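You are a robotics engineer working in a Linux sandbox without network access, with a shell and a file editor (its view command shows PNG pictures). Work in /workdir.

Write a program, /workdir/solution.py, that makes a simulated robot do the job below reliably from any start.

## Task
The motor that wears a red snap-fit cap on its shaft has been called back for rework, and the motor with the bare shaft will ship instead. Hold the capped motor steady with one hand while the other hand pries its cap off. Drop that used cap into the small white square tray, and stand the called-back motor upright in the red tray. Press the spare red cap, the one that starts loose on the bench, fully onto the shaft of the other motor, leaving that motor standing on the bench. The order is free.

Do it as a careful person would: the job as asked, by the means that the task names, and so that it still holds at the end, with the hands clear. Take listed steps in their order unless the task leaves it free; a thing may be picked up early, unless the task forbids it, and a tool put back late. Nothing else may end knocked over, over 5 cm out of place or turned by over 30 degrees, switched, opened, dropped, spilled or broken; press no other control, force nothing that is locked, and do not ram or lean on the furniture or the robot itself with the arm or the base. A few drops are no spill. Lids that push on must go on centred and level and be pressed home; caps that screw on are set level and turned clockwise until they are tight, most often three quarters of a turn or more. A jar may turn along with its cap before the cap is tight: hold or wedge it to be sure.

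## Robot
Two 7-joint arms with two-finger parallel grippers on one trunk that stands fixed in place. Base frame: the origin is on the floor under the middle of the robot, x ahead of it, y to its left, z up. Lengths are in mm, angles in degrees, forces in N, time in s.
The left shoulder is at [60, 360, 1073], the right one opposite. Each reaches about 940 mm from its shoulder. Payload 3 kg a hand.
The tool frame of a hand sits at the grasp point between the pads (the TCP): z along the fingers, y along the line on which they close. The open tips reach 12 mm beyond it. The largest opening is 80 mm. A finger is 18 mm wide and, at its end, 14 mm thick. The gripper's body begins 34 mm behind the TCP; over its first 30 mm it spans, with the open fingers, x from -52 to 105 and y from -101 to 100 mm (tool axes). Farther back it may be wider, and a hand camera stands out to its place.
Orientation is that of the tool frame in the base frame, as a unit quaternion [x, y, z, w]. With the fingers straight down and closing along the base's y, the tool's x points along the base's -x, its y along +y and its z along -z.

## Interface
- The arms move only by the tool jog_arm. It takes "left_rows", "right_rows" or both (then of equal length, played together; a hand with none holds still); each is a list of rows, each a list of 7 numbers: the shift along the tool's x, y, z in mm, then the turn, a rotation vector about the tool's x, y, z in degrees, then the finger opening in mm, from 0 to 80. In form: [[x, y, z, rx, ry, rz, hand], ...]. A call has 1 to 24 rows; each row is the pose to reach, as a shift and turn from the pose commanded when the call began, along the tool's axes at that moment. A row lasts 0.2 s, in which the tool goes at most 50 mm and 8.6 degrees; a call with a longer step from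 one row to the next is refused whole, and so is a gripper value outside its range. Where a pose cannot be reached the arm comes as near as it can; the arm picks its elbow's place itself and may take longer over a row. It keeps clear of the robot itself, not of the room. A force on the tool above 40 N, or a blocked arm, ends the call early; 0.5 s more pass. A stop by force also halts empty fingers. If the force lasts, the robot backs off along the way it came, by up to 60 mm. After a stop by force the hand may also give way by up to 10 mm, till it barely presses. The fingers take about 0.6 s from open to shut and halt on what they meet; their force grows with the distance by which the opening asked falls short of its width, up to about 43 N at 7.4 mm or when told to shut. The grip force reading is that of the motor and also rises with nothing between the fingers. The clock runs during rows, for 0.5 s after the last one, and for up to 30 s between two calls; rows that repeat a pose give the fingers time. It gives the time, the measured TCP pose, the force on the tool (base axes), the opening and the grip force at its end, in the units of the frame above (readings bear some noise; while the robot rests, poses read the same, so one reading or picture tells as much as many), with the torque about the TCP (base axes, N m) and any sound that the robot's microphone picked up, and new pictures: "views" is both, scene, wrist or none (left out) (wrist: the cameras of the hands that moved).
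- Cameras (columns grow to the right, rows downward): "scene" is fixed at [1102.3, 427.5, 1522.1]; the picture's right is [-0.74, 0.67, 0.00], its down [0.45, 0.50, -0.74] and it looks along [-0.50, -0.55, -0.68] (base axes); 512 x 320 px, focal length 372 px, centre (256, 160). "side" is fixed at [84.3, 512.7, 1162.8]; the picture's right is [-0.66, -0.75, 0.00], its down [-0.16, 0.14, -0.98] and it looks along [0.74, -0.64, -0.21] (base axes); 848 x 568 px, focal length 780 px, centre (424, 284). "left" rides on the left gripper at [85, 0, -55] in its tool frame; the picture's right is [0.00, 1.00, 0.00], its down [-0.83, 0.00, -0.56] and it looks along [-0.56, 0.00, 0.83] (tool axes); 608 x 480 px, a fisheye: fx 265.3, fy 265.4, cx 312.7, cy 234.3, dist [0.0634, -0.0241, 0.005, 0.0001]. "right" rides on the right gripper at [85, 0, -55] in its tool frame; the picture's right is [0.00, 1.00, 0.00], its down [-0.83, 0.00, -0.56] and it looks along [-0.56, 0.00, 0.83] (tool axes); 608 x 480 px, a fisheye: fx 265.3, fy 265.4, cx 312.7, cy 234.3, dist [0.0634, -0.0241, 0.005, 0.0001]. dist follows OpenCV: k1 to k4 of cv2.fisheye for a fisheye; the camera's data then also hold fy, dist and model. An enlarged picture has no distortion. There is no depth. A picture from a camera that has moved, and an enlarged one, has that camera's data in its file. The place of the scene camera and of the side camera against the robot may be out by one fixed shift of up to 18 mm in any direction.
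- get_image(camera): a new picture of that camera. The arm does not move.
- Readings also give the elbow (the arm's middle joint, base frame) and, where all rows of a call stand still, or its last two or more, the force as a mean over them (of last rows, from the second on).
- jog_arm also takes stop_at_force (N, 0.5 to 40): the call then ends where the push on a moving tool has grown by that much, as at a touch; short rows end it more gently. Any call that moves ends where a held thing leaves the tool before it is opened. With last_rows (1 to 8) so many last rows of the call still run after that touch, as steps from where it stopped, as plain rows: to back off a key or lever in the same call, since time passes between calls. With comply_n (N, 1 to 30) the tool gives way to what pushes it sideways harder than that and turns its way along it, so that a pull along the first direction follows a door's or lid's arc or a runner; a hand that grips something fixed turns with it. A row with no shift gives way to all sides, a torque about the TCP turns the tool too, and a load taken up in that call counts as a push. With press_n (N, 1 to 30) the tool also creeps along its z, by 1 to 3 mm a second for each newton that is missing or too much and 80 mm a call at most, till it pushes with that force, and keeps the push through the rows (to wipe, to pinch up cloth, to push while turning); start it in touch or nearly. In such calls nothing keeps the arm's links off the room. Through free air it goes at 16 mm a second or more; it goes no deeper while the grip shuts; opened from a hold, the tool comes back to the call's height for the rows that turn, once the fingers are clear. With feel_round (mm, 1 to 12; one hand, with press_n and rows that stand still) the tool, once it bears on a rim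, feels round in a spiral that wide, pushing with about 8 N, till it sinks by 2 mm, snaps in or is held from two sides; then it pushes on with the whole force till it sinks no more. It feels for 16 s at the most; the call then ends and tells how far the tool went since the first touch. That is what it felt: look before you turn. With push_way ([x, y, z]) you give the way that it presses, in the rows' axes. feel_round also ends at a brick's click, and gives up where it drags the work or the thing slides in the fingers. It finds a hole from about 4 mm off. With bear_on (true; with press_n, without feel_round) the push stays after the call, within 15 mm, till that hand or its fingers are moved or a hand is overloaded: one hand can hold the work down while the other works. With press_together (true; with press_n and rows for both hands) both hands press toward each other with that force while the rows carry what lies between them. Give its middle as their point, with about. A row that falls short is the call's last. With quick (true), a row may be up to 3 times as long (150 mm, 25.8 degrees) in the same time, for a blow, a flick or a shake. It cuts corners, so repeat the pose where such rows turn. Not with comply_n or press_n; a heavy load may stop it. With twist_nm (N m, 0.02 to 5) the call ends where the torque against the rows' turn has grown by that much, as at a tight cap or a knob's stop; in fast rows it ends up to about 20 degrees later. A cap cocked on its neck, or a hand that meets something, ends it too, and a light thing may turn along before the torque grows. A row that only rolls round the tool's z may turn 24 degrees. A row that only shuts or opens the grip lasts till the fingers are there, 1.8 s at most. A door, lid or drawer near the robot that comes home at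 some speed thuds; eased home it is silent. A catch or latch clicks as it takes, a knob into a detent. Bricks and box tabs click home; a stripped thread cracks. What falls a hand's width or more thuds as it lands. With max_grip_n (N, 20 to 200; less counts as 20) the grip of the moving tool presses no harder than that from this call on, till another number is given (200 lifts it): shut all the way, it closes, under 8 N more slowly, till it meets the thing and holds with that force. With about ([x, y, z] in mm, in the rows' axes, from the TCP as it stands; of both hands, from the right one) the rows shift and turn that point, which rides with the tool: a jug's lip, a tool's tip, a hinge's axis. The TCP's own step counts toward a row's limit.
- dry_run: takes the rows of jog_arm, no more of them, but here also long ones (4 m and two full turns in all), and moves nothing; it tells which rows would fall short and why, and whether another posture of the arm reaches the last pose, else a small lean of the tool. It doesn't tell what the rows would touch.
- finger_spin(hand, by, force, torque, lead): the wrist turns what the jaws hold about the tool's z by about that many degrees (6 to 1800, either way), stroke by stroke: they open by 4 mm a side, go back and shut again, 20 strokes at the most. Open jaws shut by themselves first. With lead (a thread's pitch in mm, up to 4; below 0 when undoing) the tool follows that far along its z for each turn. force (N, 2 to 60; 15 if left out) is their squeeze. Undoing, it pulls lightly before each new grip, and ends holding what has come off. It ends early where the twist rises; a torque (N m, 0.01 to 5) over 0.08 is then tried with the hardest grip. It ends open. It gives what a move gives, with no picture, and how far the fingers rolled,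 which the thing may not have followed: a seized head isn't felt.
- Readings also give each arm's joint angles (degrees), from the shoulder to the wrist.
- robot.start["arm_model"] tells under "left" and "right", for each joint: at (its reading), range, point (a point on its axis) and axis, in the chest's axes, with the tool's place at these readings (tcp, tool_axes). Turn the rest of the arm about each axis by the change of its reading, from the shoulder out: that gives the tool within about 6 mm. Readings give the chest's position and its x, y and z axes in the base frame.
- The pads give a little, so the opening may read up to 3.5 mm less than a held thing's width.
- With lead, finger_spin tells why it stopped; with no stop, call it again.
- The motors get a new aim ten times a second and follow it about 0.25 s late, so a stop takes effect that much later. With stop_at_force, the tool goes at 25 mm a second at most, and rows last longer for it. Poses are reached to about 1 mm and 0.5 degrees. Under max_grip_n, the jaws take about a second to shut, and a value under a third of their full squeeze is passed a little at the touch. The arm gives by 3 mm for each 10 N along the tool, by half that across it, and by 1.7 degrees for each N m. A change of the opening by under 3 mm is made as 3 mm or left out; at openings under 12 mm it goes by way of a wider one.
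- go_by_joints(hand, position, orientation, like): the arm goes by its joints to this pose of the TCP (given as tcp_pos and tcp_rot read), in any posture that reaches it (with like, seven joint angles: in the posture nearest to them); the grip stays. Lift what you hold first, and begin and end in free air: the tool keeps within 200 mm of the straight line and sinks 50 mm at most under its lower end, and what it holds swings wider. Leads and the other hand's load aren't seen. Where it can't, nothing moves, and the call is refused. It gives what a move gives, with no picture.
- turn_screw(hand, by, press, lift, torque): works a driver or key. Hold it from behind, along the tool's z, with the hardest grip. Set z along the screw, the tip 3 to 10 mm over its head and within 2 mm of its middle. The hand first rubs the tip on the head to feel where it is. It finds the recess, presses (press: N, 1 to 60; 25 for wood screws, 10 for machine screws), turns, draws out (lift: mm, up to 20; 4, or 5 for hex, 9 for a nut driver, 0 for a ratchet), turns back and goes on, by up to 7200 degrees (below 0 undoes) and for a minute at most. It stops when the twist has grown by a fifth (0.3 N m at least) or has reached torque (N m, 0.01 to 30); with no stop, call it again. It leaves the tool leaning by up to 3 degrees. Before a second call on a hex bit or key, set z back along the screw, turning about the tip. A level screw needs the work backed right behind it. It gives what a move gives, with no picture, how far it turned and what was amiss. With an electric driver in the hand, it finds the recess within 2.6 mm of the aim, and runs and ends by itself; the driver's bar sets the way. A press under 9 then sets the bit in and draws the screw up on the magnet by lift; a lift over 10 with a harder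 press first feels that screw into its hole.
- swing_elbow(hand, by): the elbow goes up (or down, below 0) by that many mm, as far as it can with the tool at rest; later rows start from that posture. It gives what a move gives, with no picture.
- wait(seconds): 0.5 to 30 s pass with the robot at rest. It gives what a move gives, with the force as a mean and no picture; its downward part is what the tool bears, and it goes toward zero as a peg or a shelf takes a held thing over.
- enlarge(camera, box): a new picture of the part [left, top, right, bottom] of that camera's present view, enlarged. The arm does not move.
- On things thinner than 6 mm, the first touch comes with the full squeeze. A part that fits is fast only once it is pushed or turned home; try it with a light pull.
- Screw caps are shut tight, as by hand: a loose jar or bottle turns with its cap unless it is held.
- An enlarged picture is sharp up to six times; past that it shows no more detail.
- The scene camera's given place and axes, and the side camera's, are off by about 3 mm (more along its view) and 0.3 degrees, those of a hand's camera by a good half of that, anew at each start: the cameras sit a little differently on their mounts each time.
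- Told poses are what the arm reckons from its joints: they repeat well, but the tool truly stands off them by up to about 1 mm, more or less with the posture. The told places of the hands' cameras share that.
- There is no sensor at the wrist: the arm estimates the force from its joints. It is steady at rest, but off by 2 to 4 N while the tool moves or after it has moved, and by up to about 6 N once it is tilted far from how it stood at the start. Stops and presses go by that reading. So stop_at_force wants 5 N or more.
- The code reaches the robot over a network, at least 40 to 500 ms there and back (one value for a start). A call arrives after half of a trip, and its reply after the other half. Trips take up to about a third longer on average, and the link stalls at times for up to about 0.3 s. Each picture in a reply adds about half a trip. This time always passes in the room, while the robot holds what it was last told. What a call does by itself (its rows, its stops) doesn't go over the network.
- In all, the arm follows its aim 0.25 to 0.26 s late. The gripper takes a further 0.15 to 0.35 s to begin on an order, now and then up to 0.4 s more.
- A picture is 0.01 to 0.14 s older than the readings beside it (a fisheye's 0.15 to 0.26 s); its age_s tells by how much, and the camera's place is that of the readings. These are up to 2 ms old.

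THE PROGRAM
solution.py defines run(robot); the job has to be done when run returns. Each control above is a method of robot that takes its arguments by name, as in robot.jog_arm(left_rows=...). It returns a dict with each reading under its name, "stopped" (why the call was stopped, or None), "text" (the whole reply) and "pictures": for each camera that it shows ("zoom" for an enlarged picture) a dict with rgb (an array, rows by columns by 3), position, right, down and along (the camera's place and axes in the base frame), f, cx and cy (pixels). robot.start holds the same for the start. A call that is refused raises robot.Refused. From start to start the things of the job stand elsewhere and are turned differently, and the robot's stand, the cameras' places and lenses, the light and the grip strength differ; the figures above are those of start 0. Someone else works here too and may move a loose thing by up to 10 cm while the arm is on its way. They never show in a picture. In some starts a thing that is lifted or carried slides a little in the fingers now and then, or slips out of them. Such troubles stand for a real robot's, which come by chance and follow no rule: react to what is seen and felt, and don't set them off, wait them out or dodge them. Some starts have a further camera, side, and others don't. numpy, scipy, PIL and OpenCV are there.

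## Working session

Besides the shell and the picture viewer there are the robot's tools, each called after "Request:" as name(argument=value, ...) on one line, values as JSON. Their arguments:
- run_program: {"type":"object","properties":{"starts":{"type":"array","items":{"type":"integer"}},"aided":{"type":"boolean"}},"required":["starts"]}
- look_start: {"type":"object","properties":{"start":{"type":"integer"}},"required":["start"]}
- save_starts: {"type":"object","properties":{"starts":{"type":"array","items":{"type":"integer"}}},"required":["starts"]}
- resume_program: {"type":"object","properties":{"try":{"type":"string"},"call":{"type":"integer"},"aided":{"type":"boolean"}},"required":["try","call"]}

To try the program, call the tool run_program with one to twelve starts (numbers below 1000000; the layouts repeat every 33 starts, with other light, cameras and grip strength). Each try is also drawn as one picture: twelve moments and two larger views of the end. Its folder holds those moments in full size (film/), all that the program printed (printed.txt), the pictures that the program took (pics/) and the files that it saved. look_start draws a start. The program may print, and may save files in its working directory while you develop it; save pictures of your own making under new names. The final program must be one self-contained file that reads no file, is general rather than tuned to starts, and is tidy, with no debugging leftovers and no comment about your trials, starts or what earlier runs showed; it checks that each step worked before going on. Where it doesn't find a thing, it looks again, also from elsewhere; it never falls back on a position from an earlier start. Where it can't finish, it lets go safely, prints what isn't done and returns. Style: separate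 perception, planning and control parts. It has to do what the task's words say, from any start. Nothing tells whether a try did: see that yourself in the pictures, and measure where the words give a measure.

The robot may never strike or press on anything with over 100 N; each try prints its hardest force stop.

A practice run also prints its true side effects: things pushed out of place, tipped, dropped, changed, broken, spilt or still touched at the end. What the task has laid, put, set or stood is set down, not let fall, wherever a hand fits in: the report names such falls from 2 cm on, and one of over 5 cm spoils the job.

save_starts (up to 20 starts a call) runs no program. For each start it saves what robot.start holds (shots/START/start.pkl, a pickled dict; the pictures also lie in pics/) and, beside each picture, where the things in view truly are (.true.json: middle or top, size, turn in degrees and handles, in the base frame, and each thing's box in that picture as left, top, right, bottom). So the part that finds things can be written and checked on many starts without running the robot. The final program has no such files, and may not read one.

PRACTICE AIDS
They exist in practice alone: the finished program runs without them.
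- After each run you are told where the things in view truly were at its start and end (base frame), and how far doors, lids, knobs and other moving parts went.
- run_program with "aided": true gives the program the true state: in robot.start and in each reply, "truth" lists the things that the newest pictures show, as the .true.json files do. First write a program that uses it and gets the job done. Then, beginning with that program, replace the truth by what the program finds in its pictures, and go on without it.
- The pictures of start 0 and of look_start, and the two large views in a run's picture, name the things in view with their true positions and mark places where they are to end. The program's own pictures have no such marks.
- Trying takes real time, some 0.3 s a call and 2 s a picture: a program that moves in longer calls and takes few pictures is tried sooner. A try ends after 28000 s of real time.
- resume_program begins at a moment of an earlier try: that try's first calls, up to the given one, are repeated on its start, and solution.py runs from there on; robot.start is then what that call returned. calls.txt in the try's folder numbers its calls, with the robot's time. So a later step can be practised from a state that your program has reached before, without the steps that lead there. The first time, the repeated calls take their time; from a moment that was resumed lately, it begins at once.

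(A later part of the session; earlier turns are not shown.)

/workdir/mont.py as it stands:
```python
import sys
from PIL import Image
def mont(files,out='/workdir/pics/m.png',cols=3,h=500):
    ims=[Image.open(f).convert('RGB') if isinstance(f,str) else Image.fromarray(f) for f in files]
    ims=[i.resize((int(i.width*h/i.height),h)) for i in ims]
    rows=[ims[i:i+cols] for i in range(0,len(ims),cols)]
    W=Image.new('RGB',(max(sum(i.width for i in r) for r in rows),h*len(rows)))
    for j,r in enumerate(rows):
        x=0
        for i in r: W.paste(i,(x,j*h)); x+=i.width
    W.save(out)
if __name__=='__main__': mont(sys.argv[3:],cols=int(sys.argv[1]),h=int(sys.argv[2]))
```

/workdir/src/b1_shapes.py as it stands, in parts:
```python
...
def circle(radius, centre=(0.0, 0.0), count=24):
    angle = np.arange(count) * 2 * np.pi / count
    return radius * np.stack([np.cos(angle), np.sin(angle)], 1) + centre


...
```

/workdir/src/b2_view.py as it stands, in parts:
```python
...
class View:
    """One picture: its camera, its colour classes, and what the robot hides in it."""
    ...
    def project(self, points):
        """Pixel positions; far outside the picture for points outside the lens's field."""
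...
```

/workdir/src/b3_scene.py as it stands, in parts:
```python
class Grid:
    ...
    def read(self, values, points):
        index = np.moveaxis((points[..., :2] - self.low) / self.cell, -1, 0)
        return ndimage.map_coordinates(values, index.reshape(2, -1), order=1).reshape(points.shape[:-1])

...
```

Request:
run_program(starts=[201,202,203,204,205,206])

```text
start 201: the program ran to its end; ended at 566 s after 206 calls; force stops 0; side effects: none; picture: runs/038_start201/film.png
truly, at the start (base frame, mm): finished motor middle [690.0, 83.0, 833.0], turned -66.0 degrees; shaft cap middle [689.0, 83.0, 895.0], turned -66.0 degrees; white counting cup middle [629.0, -322.0, 811.0], turned 107.0 degrees; red rework tray top [882.0, 13.0, 795.0], turned -5.0 degrees; finished motor middle [575.0, 6.0, 833.0], turned 31.0 degrees; motor shaft middle [575.0, 5.0, 891.0], turned to 0.0 degrees (shut 0.0, open 360.0); front carton flap middle [582.0, -625.0, 985.0], turned to 120.2 degrees (shut 0.0, open 150.0); back carton flap middle [737.0, -642.0, 981.0], turned to 131.8 degrees (shut 0.0, open 150.0); shipping carton middle [657.0, -633.0, 874.0], turned -96.0 degrees; shaft cap middle [799.0, -155.0, 804.0], turned 84.0 degrees
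truly, at the end (base frame, mm): finished motor middle [881.0, 13.0, 837.0], turned 130.0 degrees; shaft cap middle [621.0, -338.0, 803.0], turned 84.0 degrees; white counting cup middle [629.0, -322.0, 811.0], turned 108.0 degrees; finished motor middle [575.0, 6.0, 833.0], turned 31.0 degrees; front carton flap middle [582.0, -625.0, 985.0], turned to 120.2 degrees (shut 0.0, open 150.0); back carton flap middle [737.0, -642.0, 981.0], turned to 131.8 degrees (shut 0.0, open 150.0); shipping carton middle [657.0, -633.0, 874.0], turned -96.0 degrees
truly, parts that move: motor shaft turns from 0 (shut) to 360 (open) degrees: 0 at the start, -0.1 to 0.1 on the way, -0.1 at the end; front carton flap turns from 0 (shut) to 150 (open) degrees: 120.2 at the start, 120.2 to 120.2 on the way, 120.2 at the end; back carton flap turns from 0 (shut) to 150 (open) degrees: 131.8 at the start, 131.8 to 131.8 on the way, 131.8 at the end; packing bench left drawer slides from 0 (shut) to 340 (open) mm: 0 at the start, 0 to 0 on the way, 0 at the end; blow-off box blow button slides from 0 (shut) to 4 (open) mm: -0 at the start, -0 to -0 on the way, -0 at the end; blow-off box power switch turns from 0 (shut) to 90 (open) degrees: 0 at the start, 0 to 0 on the way, 0 at the end; front carton flap turns from 0 (shut) to 150 (open) degrees: 120.2 at the start, 120.2 to 120.2 on the way, 120.2 at the end; front carton flap turns from 0 (shut) to 150 (open) degrees: 148.2 at the start, 148.2 to 148.2 on the way, 148.2 at the end
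Setback: stopped in row 6 (right hand): the held thing left the tool; the commanded pose is now the measured one
Setback: found no way to bring the called-back motor to its place
Setback: stopped in row 5 (left hand): the held thing left the tool; the commanded pose is now the measured one
The job is done.

start 202: the program ran to its end; ended at 409 s after 166 calls; force stops 0; side effects: none; picture: runs/038_start202/film.png
truly, at the start (base frame, mm): finished motor middle [516.0, 508.0, 838.0], turned 147.0 degrees; shaft cap middle [517.0, 509.0, 900.0], turned 147.0 degrees; white counting cup middle [894.0, 233.0, 816.0], turned -33.0 degrees; red rework tray top [645.0, 685.0, 800.0], turned -136.0 degrees; finished motor middle [735.0, 430.0, 838.0], turned -46.0 degrees
truly, at the end (base frame, mm): finished motor middle [645.0, 682.0, 842.0], turned -165.0 degrees; shaft cap middle [888.0, 239.0, 808.0], turned 25.0 degrees; white counting cup middle [894.0, 233.0, 816.0], turned -33.0 degrees; red rework tray top [645.0, 685.0, 800.0], turned -136.0 degrees; finished motor middle [734.0, 429.0, 838.0], turned -47.0 degrees; motor shaft middle [645.0, 683.0, 899.0], turned to -0.0 degrees (shut 0.0, open 360.0); red rework tray middle [645.0, 685.0, 818.0], turned -136.0 degrees
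truly, parts that move: motor shaft turns from 0 (shut) to 360 (open) degrees: -0 at the start, -0 to 1.1 on the way, -0 at the end; packing bench left drawer slides from 0 (shut) to 340 (open) mm: 0 at the start, 0 to 0 on the way, 0 at the end; front carton flap turns from 0 (shut) to 150 (open) degrees: 142.5 at the start, 142.5 to 142.5 on the way, 142.5 at the end; back carton flap turns from 0 (shut) to 150 (open) degrees: 147.5 at the start, 147.5 to 147.5 on the way, 147.5 at the end; front carton flap turns from 0 (shut) to 150 (open) degrees: 120.7 at the start, 120.7 to 120.7 on the way, 120.7 at the end; front carton flap turns from 0 (shut) to 150 (open) degrees: 142.5 at the start, 142.5 to 142.5 on the way, 142.5 at the end; back carton flap turns from 0 (shut) to 150 (open) degrees: 147.5 at the start, 147.5 to 147.5 on the way, 147.5 at the end; back carton flap turns from 0 (shut) to 150 (open) degrees: 147.6 at the start, 147.6 to 147.6 on the way, 147.6 at the end
The job is done.

start 203: the program ran to its end; ended at 431 s after 205 calls; force stops 0; side effects: none; picture: runs/038_start203/film.png
truly, at the start (base frame, mm): finished motor middle [723.0, 90.0, 835.0], turned -171.0 degrees; shaft cap middle [723.0, 91.0, 897.0], turned -171.0 degrees; white counting cup middle [879.0, -369.0, 813.0], turned -174.0 degrees; red rework tray top [841.0, 131.0, 797.0], turned -83.0 degrees; finished motor middle [647.0, -245.0, 835.0], turned -145.0 degrees; motor shaft middle [646.0, -244.0, 892.0], turned to -0.0 degrees (shut 0.0, open 360.0); front carton flap middle [742.0, -542.0, 976.0], turned to 148.5 degrees (shut 0.0, open 150.0); shipping carton middle [828.0, -533.0, 875.0], turned -84.0 degrees
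truly, at the end (base frame, mm): finished motor middle [841.0, 130.0, 839.0], turned -159.0 degrees; shaft cap middle [871.0, -370.0, 805.0], turned -162.0 degrees; white counting cup middle [879.0, -369.0, 813.0], turned -174.0 degrees; red rework tray top [841.0, 131.0, 797.0], turned -83.0 degrees; finished motor middle [647.0, -245.0, 835.0], turned -145.0 degrees; front carton flap middle [742.0, -542.0, 976.0], turned to 148.5 degrees (shut 0.0, open 150.0)
truly, parts that move: motor shaft turns from 0 (shut) to 360 (open) degrees: -0 at the start, -0 to 1.5 on the way, 0 at the end; front carton flap turns from 0 (shut) to 150 (open) degrees: 148.5 at the start, 148.5 to 148.5 on the way, 148.5 at the end; back carton flap turns from 0 (shut) to 150 (open) degrees: 147.8 at the start, 147.8 to 147.8 on the way, 147.8 at the end; packing bench left drawer slides from 0 (shut) to 340 (open) mm: 0 at the start, 0 to 0 on the way, 0 at the end; front carton flap turns from 0 (shut) to 150 (open) degrees: 148.5 at the start, 148.5 to 148.5 on the way, 148.5 at the end; front carton flap turns from 0 (shut) to 150 (open) degrees: 146.5 at the start, 146.5 to 146.5 on the way, 146.5 at the end; back carton flap turns from 0 (shut) to 150 (open) degrees: 147.8 at the start, 147.8 to 147.8 on the way, 147.8 at the end; back carton flap turns from 0 (shut) to 150 (open) degrees: 119.1 at the start, 119.1 to 119.1 on the way, 119.1 at the end
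Setback: stopped in row 17 (right hand): the held thing left the tool; the commanded pose is now the measured one
Setback: stopped in row 17 (right hand): the held thing left the tool; the commanded pose is now the measured one
The job is done.

start 204: the program ran to its end; ended at 330 s after 145 calls; force stops 0; side effects: none; picture: runs/038_start204/film.png
truly, at the start (base frame, mm): finished motor middle [735.0, 130.0, 849.0], turned -16.0 degrees; shaft cap middle [735.0, 129.0, 911.0], turned -16.0 degrees; white counting cup middle [788.0, -396.0, 827.0], turned 96.0 degrees; red rework tray top [847.0, -61.0, 811.0], turned -83.0 degrees; finished motor middle [631.0, -153.0, 849.0], turned -121.0 degrees; motor shaft middle [630.0, -153.0, 906.0], turned to -0.0 degrees (shut 0.0, open 360.0)
truly, at the end (base frame, mm): finished motor middle [846.0, -61.0, 853.0], turned -23.0 degrees; shaft cap middle [782.0, -400.0, 818.0], turned 72.0 degrees; white counting cup middle [788.0, -396.0, 827.0], turned 96.0 degrees; red rework tray top [847.0, -61.0, 811.0], turned -83.0 degrees; finished motor middle [631.0, -153.0, 849.0], turned -121.0 degrees; front carton flap middle [623.0, -702.0, 995.0], turned to 135.3 degrees (shut 0.0, open 150.0); shipping carton middle [704.0, -711.0, 889.0], turned -96.0 degrees
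truly, parts that move: motor shaft turns from 0 (shut) to 360 (open) degrees: -0 at the start, -0 to -0 on the way, -0 at the end; front carton flap turns from 0 (shut) to 150 (open) degrees: 135.3 at the start, 135.3 to 135.3 on the way, 135.3 at the end; packing bench left drawer slides from 0 (shut) to 340 (open) mm: 0 at the start, 0 to 0 on the way, 0 at the end; blow-off box blow button slides from 0 (shut) to 4 (open) mm: -0 at the start, -0 to -0 on the way, -0 at the end; blow-off box power switch turns from 0 (shut) to 90 (open) degrees: 0 at the start, 0 to 0 on the way, 0 at the end; blow-off box guard lid turns from 0 (shut) to 100 (open) degrees: -0 at the start, -0 to -0 on the way, -0 at the end; front carton flap turns from 0 (shut) to 150 (open) degrees: 135.3 at the start, 135.3 to 135.3 on the way, 135.3 at the end; back carton flap turns from 0 (shut) to 150 (open) degrees: 135.3 at the start, 135.3 to 135.3 on the way, 135.3 at the end
The job is done.

start 205: the program ran to its end; ended at 395 s after 183 calls; force stops 0; side effects: none; picture: runs/038_start205/film.png
truly, at the start (base frame, mm): finished motor middle [724.0, 188.0, 846.0], turned -54.0 degrees; shaft cap middle [723.0, 187.0, 908.0], turned -54.0 degrees; white counting cup middle [815.0, -135.0, 824.0], turned -63.0 degrees; red rework tray top [893.0, 163.0, 808.0], turned -174.0 degrees; finished motor middle [774.0, 19.0, 846.0], turned 99.0 degrees; motor shaft middle [775.0, 19.0, 903.0], turned to -0.0 degrees (shut 0.0, open 360.0); red rework tray middle [893.0, 163.0, 826.0], turned -174.0 degrees; desiccant sachet middle [894.0, 335.0, 808.0]; front carton flap middle [751.0, -516.0, 989.0], turned to 143.7 degrees (shut 0.0, open 150.0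); shaft cap middle [871.0, -10.0, 816.0], turned 96.0 degrees; packing bench left drawer middle [728.0, 85.0, 693.0], slid to 49.1 (shut 0.0, open 340.0); blow-off box blow button middle [747.0, 609.0, 858.0], slid to -0.0 (shut 0.0, open 4.0)
truly, at the end (base frame, mm): finished motor middle [891.0, 160.0, 850.0], turned -69.0 degrees; shaft cap middle [814.0, -133.0, 820.0], turned -73.0 degrees; white counting cup middle [815.0, -135.0, 824.0], turned -63.0 degrees; red rework tray top [893.0, 163.0, 808.0], turned -174.0 degrees; finished motor middle [825.0, 35.0, 846.0], turned 98.0 degrees; front carton flap middle [751.0, -516.0, 989.0], turned to 143.7 degrees (shut 0.0, open 150.0)
truly, parts that move: motor shaft turns from 0 (shut) to 360 (open) degrees: -0 at the start, -1.5 to -0 on the way, 0 at the end; front carton flap turns from 0 (shut) to 150 (open) degrees: 143.7 at the start, 143.7 to 143.7 on the way, 143.7 at the end; packing bench left drawer slides from 0 (shut) to 340 (open) mm: 49.1 at the start, 49.1 to 49.1 on the way, 49.1 at the end; blow-off box blow button slides from 0 (shut) to 4 (open) mm: -0 at the start, -0 to -0 on the way, -0 at the end; back carton flap turns from 0 (shut) to 150 (open) degrees: 126.8 at the start, 126.8 to 126.8 on the way, 126.8 at the end; blow-off box power switch turns from 0 (shut) to 90 (open) degrees: 0 at the start, 0 to 0 on the way, 0 at the end; front carton flap turns from 0 (shut) to 150 (open) degrees: 143.7 at the start, 143.7 to 143.7 on the way, 143.7 at the end; front carton flap turns from 0 (shut) to 150 (open) degrees: 122.8 at the start, 122.8 to 122.8 on the way, 122.8 at the end
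The job is done.

start 206: the program ran to its end; ended at 307 s after 140 calls; force stops 0; side effects: none; picture: runs/038_start206/film.png
truly, at the start (base frame, mm): finished motor middle [589.0, 261.0, 846.0], turned 46.0 degrees; shaft cap middle [590.0, 260.0, 908.0], turned 46.0 degrees; white counting cup middle [643.0, -416.0, 824.0], turned 86.0 degrees; red rework tray top [867.0, 61.0, 808.0], turned -180.0 degrees; finished motor middle [605.0, -223.0, 846.0], turned -45.0 degrees; motor shaft middle [604.0, -224.0, 904.0], turned to 0.0 degrees (shut 0.0, open 360.0); front carton flap middle [658.0, -601.0, 991.0], turned to 140.5 degrees (shut 0.0, open 150.0); shipping carton middle [741.0, -600.0, 887.0], turned -90.0 degrees; shaft cap middle [828.0, -110.0, 817.0], turned 90.0 degrees; back carton flap middle [827.0, -600.0, 988.0], turned to 147.5 degrees (shut 0.0, open 150.0); blow-off box blow button middle [768.0, 519.0, 858.0], slid to -0.0 (shut 0.0, open 4.0)
truly, at the end (base frame, mm): finished motor middle [869.0, 58.0, 850.0], turned -89.0 degrees; shaft cap middle [657.0, -430.0, 816.0], turned 33.0 degrees; white counting cup middle [643.0, -416.0, 824.0], turned 86.0 degrees; red rework tray top [867.0, 61.0, 808.0], turned -180.0 degrees; finished motor middle [605.0, -224.0, 846.0], turned -45.0 degrees; front carton flap middle [658.0, -601.0, 991.0], turned to 140.5 degrees (shut 0.0, open 150.0)
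truly, parts that move: motor shaft turns from 0 (shut) to 360 (open) degrees: 0 at the start, 0 to 0.1 on the way, 0 at the end; front carton flap turns from 0 (shut) to 150 (open) degrees: 140.5 at the start, 140.5 to 140.5 on the way, 140.5 at the end; back carton flap turns from 0 (shut) to 150 (open) degrees: 147.5 at the start, 147.5 to 147.5 on the way, 147.5 at the end; blow-off box blow button slides from 0 (shut) to 4 (open) mm: -0 at the start, -0 to -0 on the way, -0 at the end; packing bench left drawer slides from 0 (shut) to 340 (open) mm: 0 at the start, 0 to 0 on the way, 0 at the end; back carton flap turns from 0 (shut) to 150 (open) degrees: 147.5 at the start, 147.5 to 147.5 on the way, 147.5 at the end; front carton flap turns from 0 (shut) to 150 (open) degrees: 140.5 at the start, 140.5 to 140.5 on the way, 140.5 at the end; front carton flap turns from 0 (shut) to 150 (open) degrees: 123.9 at the start, 123.9 to 123.9 on the way, 123.9 at the end
The job is done.
```

```bash
cd /workdir && cat > dev/ends.py <<'E'
import sys,glob,cv2,numpy as np
ims=[]
for d in sorted(sum([glob.glob(f'/workdir/runs/{a}_start*') for a in sys.argv[1:]],[])):
    im=cv2.imread(sorted(glob.glob(d+'/film/*.png'))[-1]); im=cv2.resize(im,(640,400),interpolation=cv2.INTER_CUBIC)
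    cv2.putText(im,d.split('start')[-1],(8,28),0,1,(0,255,255),2); ims.append(im)
while len(ims)%2: ims.append(0*ims[0])
cv2.imwrite('/workdir/pics/m.png',np.vstack([np.hstack(ims[i:i+2]) for i in range(0,len(ims),2)]))
E
python dev/ends.py 038
```

```text
(no output)
```

View /workdir/pics/m.png

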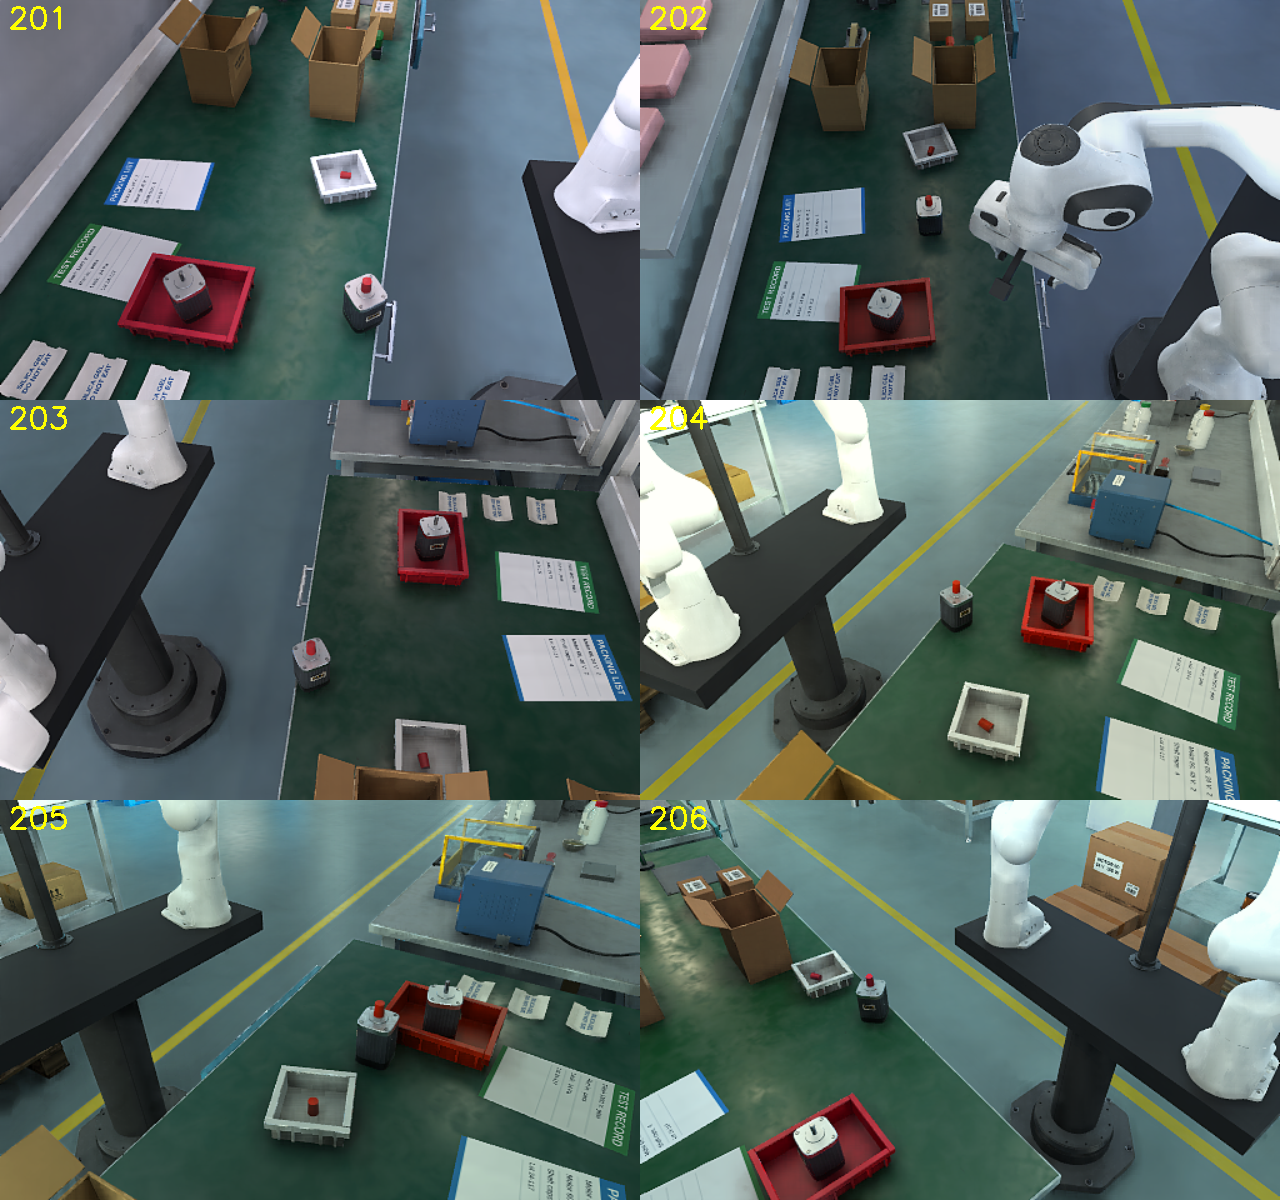

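View /workdir/runs/038_start205/film.png

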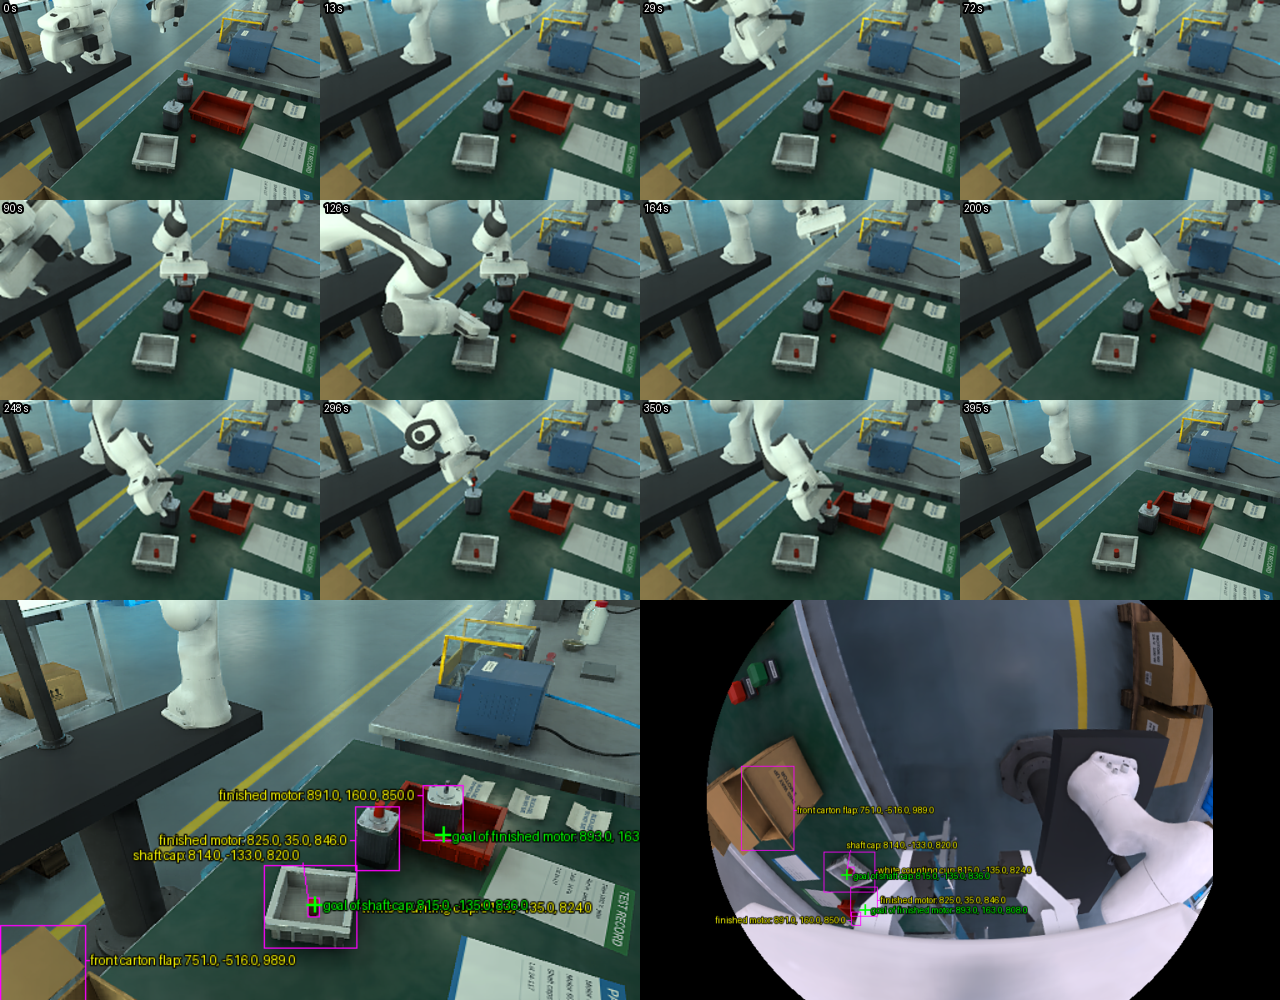

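Request:
run_program(starts=[207,208,209,210,211,212])

```text
start 207: the program ran to its end; ended at 326 s after 152 calls; force stops 0; side effects: none; picture: runs/039_start207/film.png
truly, at the start (base frame, mm): finished motor middle [844.0, 207.0, 833.0], turned 15.0 degrees; shaft cap middle [844.0, 206.0, 895.0], turned 15.0 degrees; white counting cup middle [881.0, -404.0, 811.0], turned -123.0 degrees; red rework tray top [909.0, 61.0, 795.0], turned 1.0 degrees; finished motor middle [727.0, -50.0, 833.0], turned 29.0 degrees; motor shaft middle [728.0, -51.0, 890.0], turned to -0.0 degrees (shut 0.0, open 360.0); shaft cap middle [884.0, -128.0, 803.0], turned 85.0 degrees; front carton flap middle [675.0, -602.0, 982.0], turned to 128.4 degrees (shut 0.0, open 150.0); packing bench left drawer middle [747.0, -6.0, 680.0], slid to 63.5 (shut 0.0, open 340.0); red rework tray middle [909.0, 61.0, 813.0], turned 1.0 degrees
truly, at the end (base frame, mm): finished motor middle [908.0, 61.0, 837.0], turned 31.0 degrees; shaft cap middle [869.0, -393.0, 802.0], turned 50.0 degrees; white counting cup middle [881.0, -404.0, 811.0], turned -123.0 degrees; red rework tray top [909.0, 61.0, 795.0], turned 1.0 degrees; finished motor middle [727.0, -50.0, 833.0], turned 29.0 degrees; front carton flap middle [675.0, -602.0, 982.0], turned to 128.4 degrees (shut 0.0, open 150.0)
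truly, parts that move: motor shaft turns from 0 (shut) to 360 (open) degrees: -0 at the start, -0 to -0 on the way, 0 at the end; front carton flap turns from 0 (shut) to 150 (open) degrees: 128.4 at the start, 128.4 to 128.4 on the way, 128.4 at the end; packing bench left drawer slides from 0 (shut) to 340 (open) mm: 63.5 at the start, 63.5 to 63.5 on the way, 63.5 at the end; back carton flap turns from 0 (shut) to 150 (open) degrees: 135.3 at the start, 135.3 to 135.3 on the way, 135.3 at the end; blow-off box blow button slides from 0 (shut) to 4 (open) mm: -0 at the start, -0 to -0 on the way, -0 at the end; blow-off box power switch turns from 0 (shut) to 90 (open) degrees: 0 at the start, 0 to 0 on the way, 0 at the end; front carton flap turns from 0 (shut) to 150 (open) degrees: 128.4 at the start, 128.4 to 128.4 on the way, 128.4 at the end; front carton flap turns from 0 (shut) to 150 (open) degrees: 132.2 at the start, 132.2 to 132.2 on the way, 132.2 at the end
The job is done.

start 208: the program ran to its end; ended at 332 s after 135 calls; force stops 0; side effects: none; picture: runs/039_start208/film.png
truly, at the start (base frame, mm): finished motor middle [710.0, 22.0, 836.0], turned -116.0 degrees; shaft cap middle [709.0, 22.0, 898.0], turned -116.0 degrees; white counting cup middle [830.0, -352.0, 814.0], turned -142.0 degrees; red rework tray top [891.0, -31.0, 798.0], turned 174.0 degrees; finished motor middle [638.0, -68.0, 836.0], turned -26.0 degrees; motor shaft middle [637.0, -69.0, 893.0], turned to 0.0 degrees (shut 0.0, open 360.0); shaft cap middle [833.0, -196.0, 806.0], turned 84.0 degrees
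truly, at the end (base frame, mm): finished motor middle [869.0, -27.0, 840.0], turned -66.0 degrees; shaft cap middle [832.0, -351.0, 810.0], turned -131.0 degrees; white counting cup middle [830.0, -352.0, 814.0], turned -142.0 degrees; red rework tray top [891.0, -31.0, 798.0], turned 174.0 degrees; finished motor middle [638.0, -69.0, 836.0], turned -26.0 degrees; front carton flap middle [615.0, -666.0, 985.0], turned to 128.4 degrees (shut 0.0, open 150.0); shipping carton middle [694.0, -674.0, 876.0], turned -96.0 degrees; back carton flap middle [776.0, -682.0, 981.0], turned to 138.4 degrees (shut 0.0, open 150.0)
truly, parts that move: motor shaft turns from 0 (shut) to 360 (open) degrees: 0 at the start, 0 to 0 on the way, 0 at the end; front carton flap turns from 0 (shut) to 150 (open) degrees: 128.4 at the start, 128.4 to 145.9 on the way, 128.4 at the end; back carton flap turns from 0 (shut) to 150 (open) degrees: 138.4 at the start, 138.4 to 138.4 on the way, 138.4 at the end; blow-off box blow button slides from 0 (shut) to 4 (open) mm: -0 at the start, -0 to -0 on the way, -0 at the end; packing bench left drawer slides from 0 (shut) to 340 (open) mm: 0 at the start, 0 to 0 on the way, 0 at the end; blow-off box power switch turns from 0 (shut) to 90 (open) degrees: 0 at the start, 0 to 0 on the way, 0 at the end; blow-off box guard lid turns from 0 (shut) to 100 (open) degrees: -0 at the start, -0 to -0 on the way, -0 at the end; front carton flap turns from 0 (shut) to 150 (open) degrees: 128.4 at the start, 128.4 to 128.4 on the way, 128.4 at the end
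The job is done.

start 209: the program ran to its end; ended at 330 s after 135 calls; force stops 0; side effects: none; picture: runs/039_start209/film.png
truly, at the start (base frame, mm): finished motor middle [697.0, 31.0, 836.0], turned -22.0 degrees; shaft cap middle [697.0, 30.0, 898.0], turned -22.0 degrees; white counting cup middle [735.0, -344.0, 814.0], turned 47.0 degrees; red rework tray top [866.0, -5.0, 798.0], turned 89.0 degrees; finished motor middle [552.0, -303.0, 836.0], turned -161.0 degrees; motor shaft middle [551.0, -302.0, 894.0], turned to 0.0 degrees (shut 0.0, open 360.0); front carton flap middle [578.0, -645.0, 979.0], turned to 146.2 degrees (shut 0.0, open 150.0); back carton flap middle [742.0, -663.0, 985.0], turned to 130.2 degrees (shut 0.0, open 150.0); shipping carton middle [663.0, -654.0, 877.0], turned -96.0 degrees
truly, at the end (base frame, mm): finished motor middle [865.0, -5.0, 840.0], turned -1.0 degrees; shaft cap middle [726.0, -352.0, 806.0], turned 99.0 degrees; white counting cup middle [734.0, -343.0, 814.0], turned 47.0 degrees; finished motor middle [552.0, -303.0, 836.0], turned -161.0 degrees; front carton flap middle [578.0, -645.0, 979.0], turned to 146.2 degrees (shut 0.0, open 150.0); back carton flap middle [742.0, -663.0, 985.0], turned to 130.2 degrees (shut 0.0, open 150.0); shipping carton middle [663.0, -654.0, 877.0], turned -96.0 degrees; shaft cap middle [551.0, -302.0, 898.0], turned 142.0 degrees; motor shaft middle [551.0, -302.0, 894.0], turned to 0.0 degrees (shut 0.0, open 360.0)
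truly, parts that move: motor shaft turns from 0 (shut) to 360 (open) degrees: 0 at the start, 0 to 0 on the way, 0 at the end; front carton flap turns from 0 (shut) to 150 (open) degrees: 146.2 at the start, 146.2 to 146.2 on the way, 146.2 at the end; back carton flap turns from 0 (shut) to 150 (open) degrees: 130.2 at the start, 130.2 to 130.2 on the way, 130.2 at the end; blow-off box blow button slides from 0 (shut) to 4 (open) mm: -0 at the start, -0 to -0 on the way, -0 at the end; blow-off box power switch turns from 0 (shut) to 90 (open) degrees: 0 at the start, 0 to 0 on the way, 0 at the end; packing bench left drawer slides from 0 (shut) to 340 (open) mm: 0 at the start, 0 to 0 on the way, 0 at the end; front carton flap turns from 0 (shut) to 150 (open) degrees: 146.2 at the start, 146.2 to 146.2 on the way, 146.2 at the end; back carton flap turns from 0 (shut) to 150 (open) degrees: 130.2 at the start, 130.2 to 130.2 on the way, 130.2 at the end
The job is done.

start 210: the program ran to its end; ended at 417 s after 198 calls; force stops 0; side effects: none; picture: runs/039_start210/film.png
truly, at the start (base frame, mm): finished motor middle [726.0, 297.0, 838.0], turned -19.0 degrees; shaft cap middle [726.0, 296.0, 900.0], turned -19.0 degrees; white counting cup middle [833.0, -223.0, 816.0], turned -135.0 degrees; red rework tray top [840.0, 143.0, 800.0], turned -173.0 degrees; finished motor middle [594.0, -13.0, 838.0], turned -142.0 degrees; motor shaft middle [594.0, -12.0, 896.0], turned to -0.0 degrees (shut 0.0, open 360.0); front carton flap middle [710.0, -537.0, 988.0], turned to 124.0 degrees (shut 0.0, open 150.0); shaft cap middle [820.0, -31.0, 808.0], turned 97.0 degrees; shipping carton middle [787.0, -528.0, 878.0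], turned -83.0 degrees; back carton flap middle [871.0, -518.0, 981.0], turned to 144.1 degrees (shut 0.0, open 150.0)
truly, at the end (base frame, mm): finished motor middle [840.0, 143.0, 842.0], turned 6.0 degrees; shaft cap middle [839.0, -213.0, 808.0], turned 3.0 degrees; white counting cup middle [833.0, -223.0, 816.0], turned -135.0 degrees; finished motor middle [594.0, -13.0, 838.0], turned -142.0 degrees; front carton flap middle [710.0, -537.0, 988.0], turned to 124.0 degrees (shut 0.0, open 150.0); blow-off box power switch middle [675.0, 668.0, 850.0], turned to 0.0 degrees (shut 0.0, open 90.0); blow-off box guard lid middle [629.0, 863.0, 930.0], turned to -0.0 degrees (shut 0.0, open 100.0); blow-off box blow button middle [691.0, 588.0, 850.0], slid to -0.0 (shut 0.0, open 4.0)
truly, parts that move: motor shaft turns from 0 (shut) to 360 (open) degrees: -0 at the start, -1 to -0 on the way, -0 at the end; front carton flap turns from 0 (shut) to 150 (open) degrees: 124 at the start, 124 to 124 on the way, 124 at the end; back carton flap turns from 0 (shut) to 150 (open) degrees: 144.1 at the start, 144.1 to 144.1 on the way, 144.1 at the end; blow-off box blow button slides from 0 (shut) to 4 (open) mm: -0 at the start, -0 to -0 on the way, -0 at the end; blow-off box power switch turns from 0 (shut) to 90 (open) degrees: 0 at the start, 0 to 0 on the way, 0 at the end; blow-off box guard lid turns from 0 (shut) to 100 (open) degrees: -0 at the start, -0 to -0 on the way, -0 at the end; front carton flap turns from 0 (shut) to 150 (open) degrees: 124 at the start, 124 to 124 on the way, 124 at the end; front carton flap turns from 0 (shut) to 150 (open) degrees: 148.9 at the start, 148.9 to 148.9 on the way, 148.9 at the end
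Setback: stopped in row 8 (right hand): the held thing left the tool; the commanded pose is now the measured one
The job is done.

start 211: the program ran to its end; ended at 417 s after 171 calls; force stops 0; side effects: none; picture: runs/039_start211/film.png
truly, at the start (base frame, mm): finished motor middle [695.0, 198.0, 842.0], turned 180.0 degrees; shaft cap middle [695.0, 199.0, 904.0], turned 180.0 degrees; white counting cup middle [804.0, -241.0, 820.0], turned -29.0 degrees; red rework tray top [862.0, 150.0, 804.0], turned -175.0 degrees; finished motor middle [643.0, -60.0, 842.0], turned 130.0 degrees; motor shaft middle [643.0, -59.0, 900.0], turned to 0.0 degrees (shut 0.0, open 360.0); shaft cap middle [836.0, -23.0, 813.0], turned 95.0 degrees; front carton flap middle [709.0, -524.0, 993.0], turned to 122.8 degrees (shut 0.0, open 150.0)
truly, at the end (base frame, mm): finished motor middle [837.0, 147.0, 846.0], turned 140.0 degrees; shaft cap middle [810.0, -229.0, 812.0], turned -152.0 degrees; white counting cup middle [804.0, -241.0, 820.0], turned -29.0 degrees; red rework tray top [862.0, 150.0, 804.0], turned -175.0 degrees; finished motor middle [642.0, -60.0, 842.0], turned 129.0 degrees; front carton flap middle [709.0, -524.0, 993.0], turned to 122.8 degrees (shut 0.0, open 150.0)
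truly, parts that move: motor shaft turns from 0 (shut) to 360 (open) degrees: 0 at the start, -0.1 to 0 on the way, -0 at the end; front carton flap turns from 0 (shut) to 150 (open) degrees: 122.8 at the start, 122.8 to 122.8 on the way, 122.8 at the end; back carton flap turns from 0 (shut) to 150 (open) degrees: 119.4 at the start, 119.4 to 119.4 on the way, 119.4 at the end; blow-off box blow button slides from 0 (shut) to 4 (open) mm: -0 at the start, -0 to -0 on the way, -0 at the end; packing bench left drawer slides from 0 (shut) to 340 (open) mm: 0 at the start, 0 to 0 on the way, 0 at the end; blow-off box power switch turns from 0 (shut) to 90 (open) degrees: 0 at the start, 0 to 0 on the way, 0 at the end; front carton flap turns from 0 (shut) to 150 (open) degrees: 122.8 at the start, 122.8 to 122.8 on the way, 122.8 at the end; front carton flap turns from 0 (shut) to 150 (open) degrees: 129.7 at the start, 129.7 to 129.7 on the way, 129.7 at the end
Setback: stopped in row 10 (left hand): the held thing left the tool; the commanded pose is now the measured one
The job is done.

start 212: the program ran to its end; ended at 360 s after 154 calls; force stops 0; side effects: none; picture: runs/039_start212/film.png
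truly, at the start (base frame, mm): finished motor middle [783.0, 321.0, 852.0], turned 102.0 degrees; shaft cap middle [784.0, 322.0, 914.0], turned 102.0 degrees; white counting cup middle [877.0, -319.0, 830.0], turned -57.0 degrees; red rework tray top [875.0, 176.0, 814.0], turned 95.0 degrees; finished motor middle [740.0, -32.0, 852.0], turned -22.0 degrees; motor shaft middle [739.0, -33.0, 910.0], turned to -0.0 degrees (shut 0.0, open 360.0); front carton flap middle [734.0, -506.0, 999.0], turned to 135.3 degrees (shut 0.0, open 150.0); shaft cap middle [876.0, -6.0, 822.0], turned 93.0 degrees
truly, at the end (base frame, mm): finished motor middle [875.0, 175.0, 856.0], turned -85.0 degrees; shaft cap middle [871.0, -323.0, 822.0], turned 26.0 degrees; white counting cup middle [877.0, -319.0, 830.0], turned -57.0 degrees; red rework tray top [875.0, 176.0, 814.0], turned 95.0 degrees; finished motor middle [739.0, -32.0, 852.0], turned -22.0 degrees; front carton flap middle [734.0, -506.0, 999.0], turned to 135.3 degrees (shut 0.0, open 150.0)
truly, parts that move: motor shaft turns from 0 (shut) to 360 (open) degrees: -0 at the start, -0 to 0.1 on the way, -0 at the end; front carton flap turns from 0 (shut) to 150 (open) degrees: 135.3 at the start, 135.3 to 135.3 on the way, 135.3 at the end; back carton flap turns from 0 (shut) to 150 (open) degrees: 144.1 at the start, 144.1 to 144.1 on the way, 144.1 at the end; packing bench left drawer slides from 0 (shut) to 340 (open) mm: 29.2 at the start, 29.2 to 29.2 on the way, 29.2 at the end; front carton flap turns from 0 (shut) to 150 (open) degrees: 135.3 at the start, 135.3 to 135.3 on the way, 135.3 at the end; front carton flap turns from 0 (shut) to 150 (open) degrees: 142.7 at the start, 142.7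 to 142.7 on the way, 142.7 at the end; back carton flap turns from 0 (shut) to 150 (open) degrees: 144.1 at the start, 144.1 to 144.1 on the way, 144.1 at the end; back carton flap turns from 0 (shut) to 150 (open) degrees: 135.3 at the start, 135.3 to 135.3 on the way, 135.3 at the end
The job is done.
```

```bash
cd /workdir && awk '$2>195 && $2<262' runs/038_start205/calls.txt | cut -c1-80 | tr '\n' ';'; echo; ls runs/038_start205/pics | grep png | tr '\n' ' '; ls runs/038_start205/pics | grep -v png | head -3; python dev/ends.py 039
```

```text
84 198.3 s jog_arm;85 200.3 s jog_arm;86 202.7 s jog_arm;87 213.9 s go_by_joints;88 215.0 s wait;89 215.0 s get_image;90 217.8 s jog_arm;91 217.9 s get_image;92 220.9 s jog_arm;93 231.9 s go_by_joints;94 233.0 s wait;95 233.1 s get_image;96 235.1 s jog_arm;97 235.2 s get_image;98 235.5 s enlarge;99 236.7 s jog_arm;100 241.2 s jog_arm;101 242.6 s jog_arm;102 247.8 s jog_arm;103 247.9 s get_image;104 251.3 s jog_arm;105 251.3 s get_image;106 252.6 s jog_arm;107 256.2 s jog_arm;108 257.8 s jog_arm;109 260.1 s jog_arm;
000_left.png 000_right.png 000_scene.png 000_side.png 001_left.png 002_right.png 003_scene.png 004_side.png 012_left.png 015_left.png 022_right.png 025_right.png 029_right.png 033_right.png 041_left.png 044_left.png 045_zoom.png 054_right.png 057_right.png 058_zoom.png 067_right.png 069_right.png 090_left.png 093_left.png 094_zoom.png 100_left.png 102_left.png 111_left.png 113_left.png 118_left.png 120_left.png 121_zoom.png 127_left.png 129_left.png 141_right.png 143_right.png 144_zoom.png 150_right.png 152_right.png 153_zoom.png 155_right.png 156_zoom.png 175_left.png 177_left.png 178_zoom.png 184_left.png 186_left.png 196_left.png 199_left.png 204_right.png 207_right.png 210_right.png 213_right.png 000_left.json
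000_right.json
000_scene.json
```

View /workdir/pics/m.png

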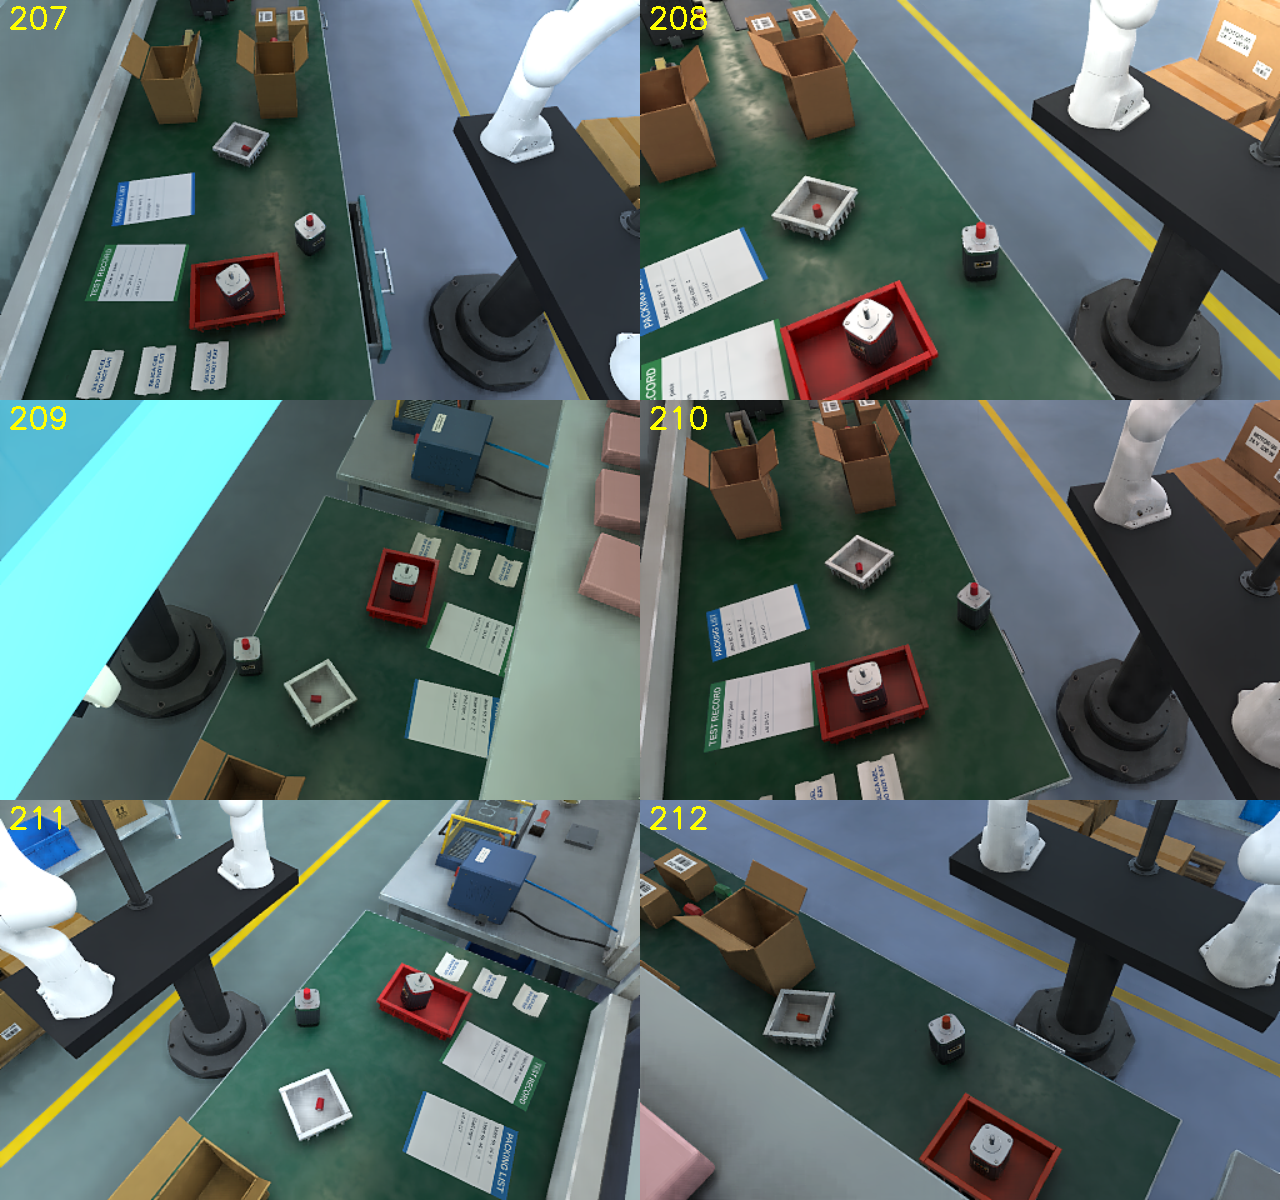

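```bash
cd /workdir && python - <<'E'
exec(open('/workdir/dev/common.py').read())
import json
ims=[]
for n in ('111','113','118'):
    f=f'/workdir/runs/038_start205/pics/{n}_left'
    j=json.load(open(f+'.json')); im=cv2.imread(f+'.png'); j['rgb']=im[...,::-1]
    try: v=View(j,np.zeros((0,4)))
    except Exception as e: print(j.keys(),e); break
    for p,c in (((774,19,888),(0,255,255)),((825,35,888),(255,0,255))):
        cv2.circle(im,tuple(int(x) for x in v.project(np.array(p,float))),6,c,2)
    ims.append(im[:400,100:520])
cv2.imwrite('/workdir/pics/m.png',np.hstack(ims))
E
```

```text
(no output)
```

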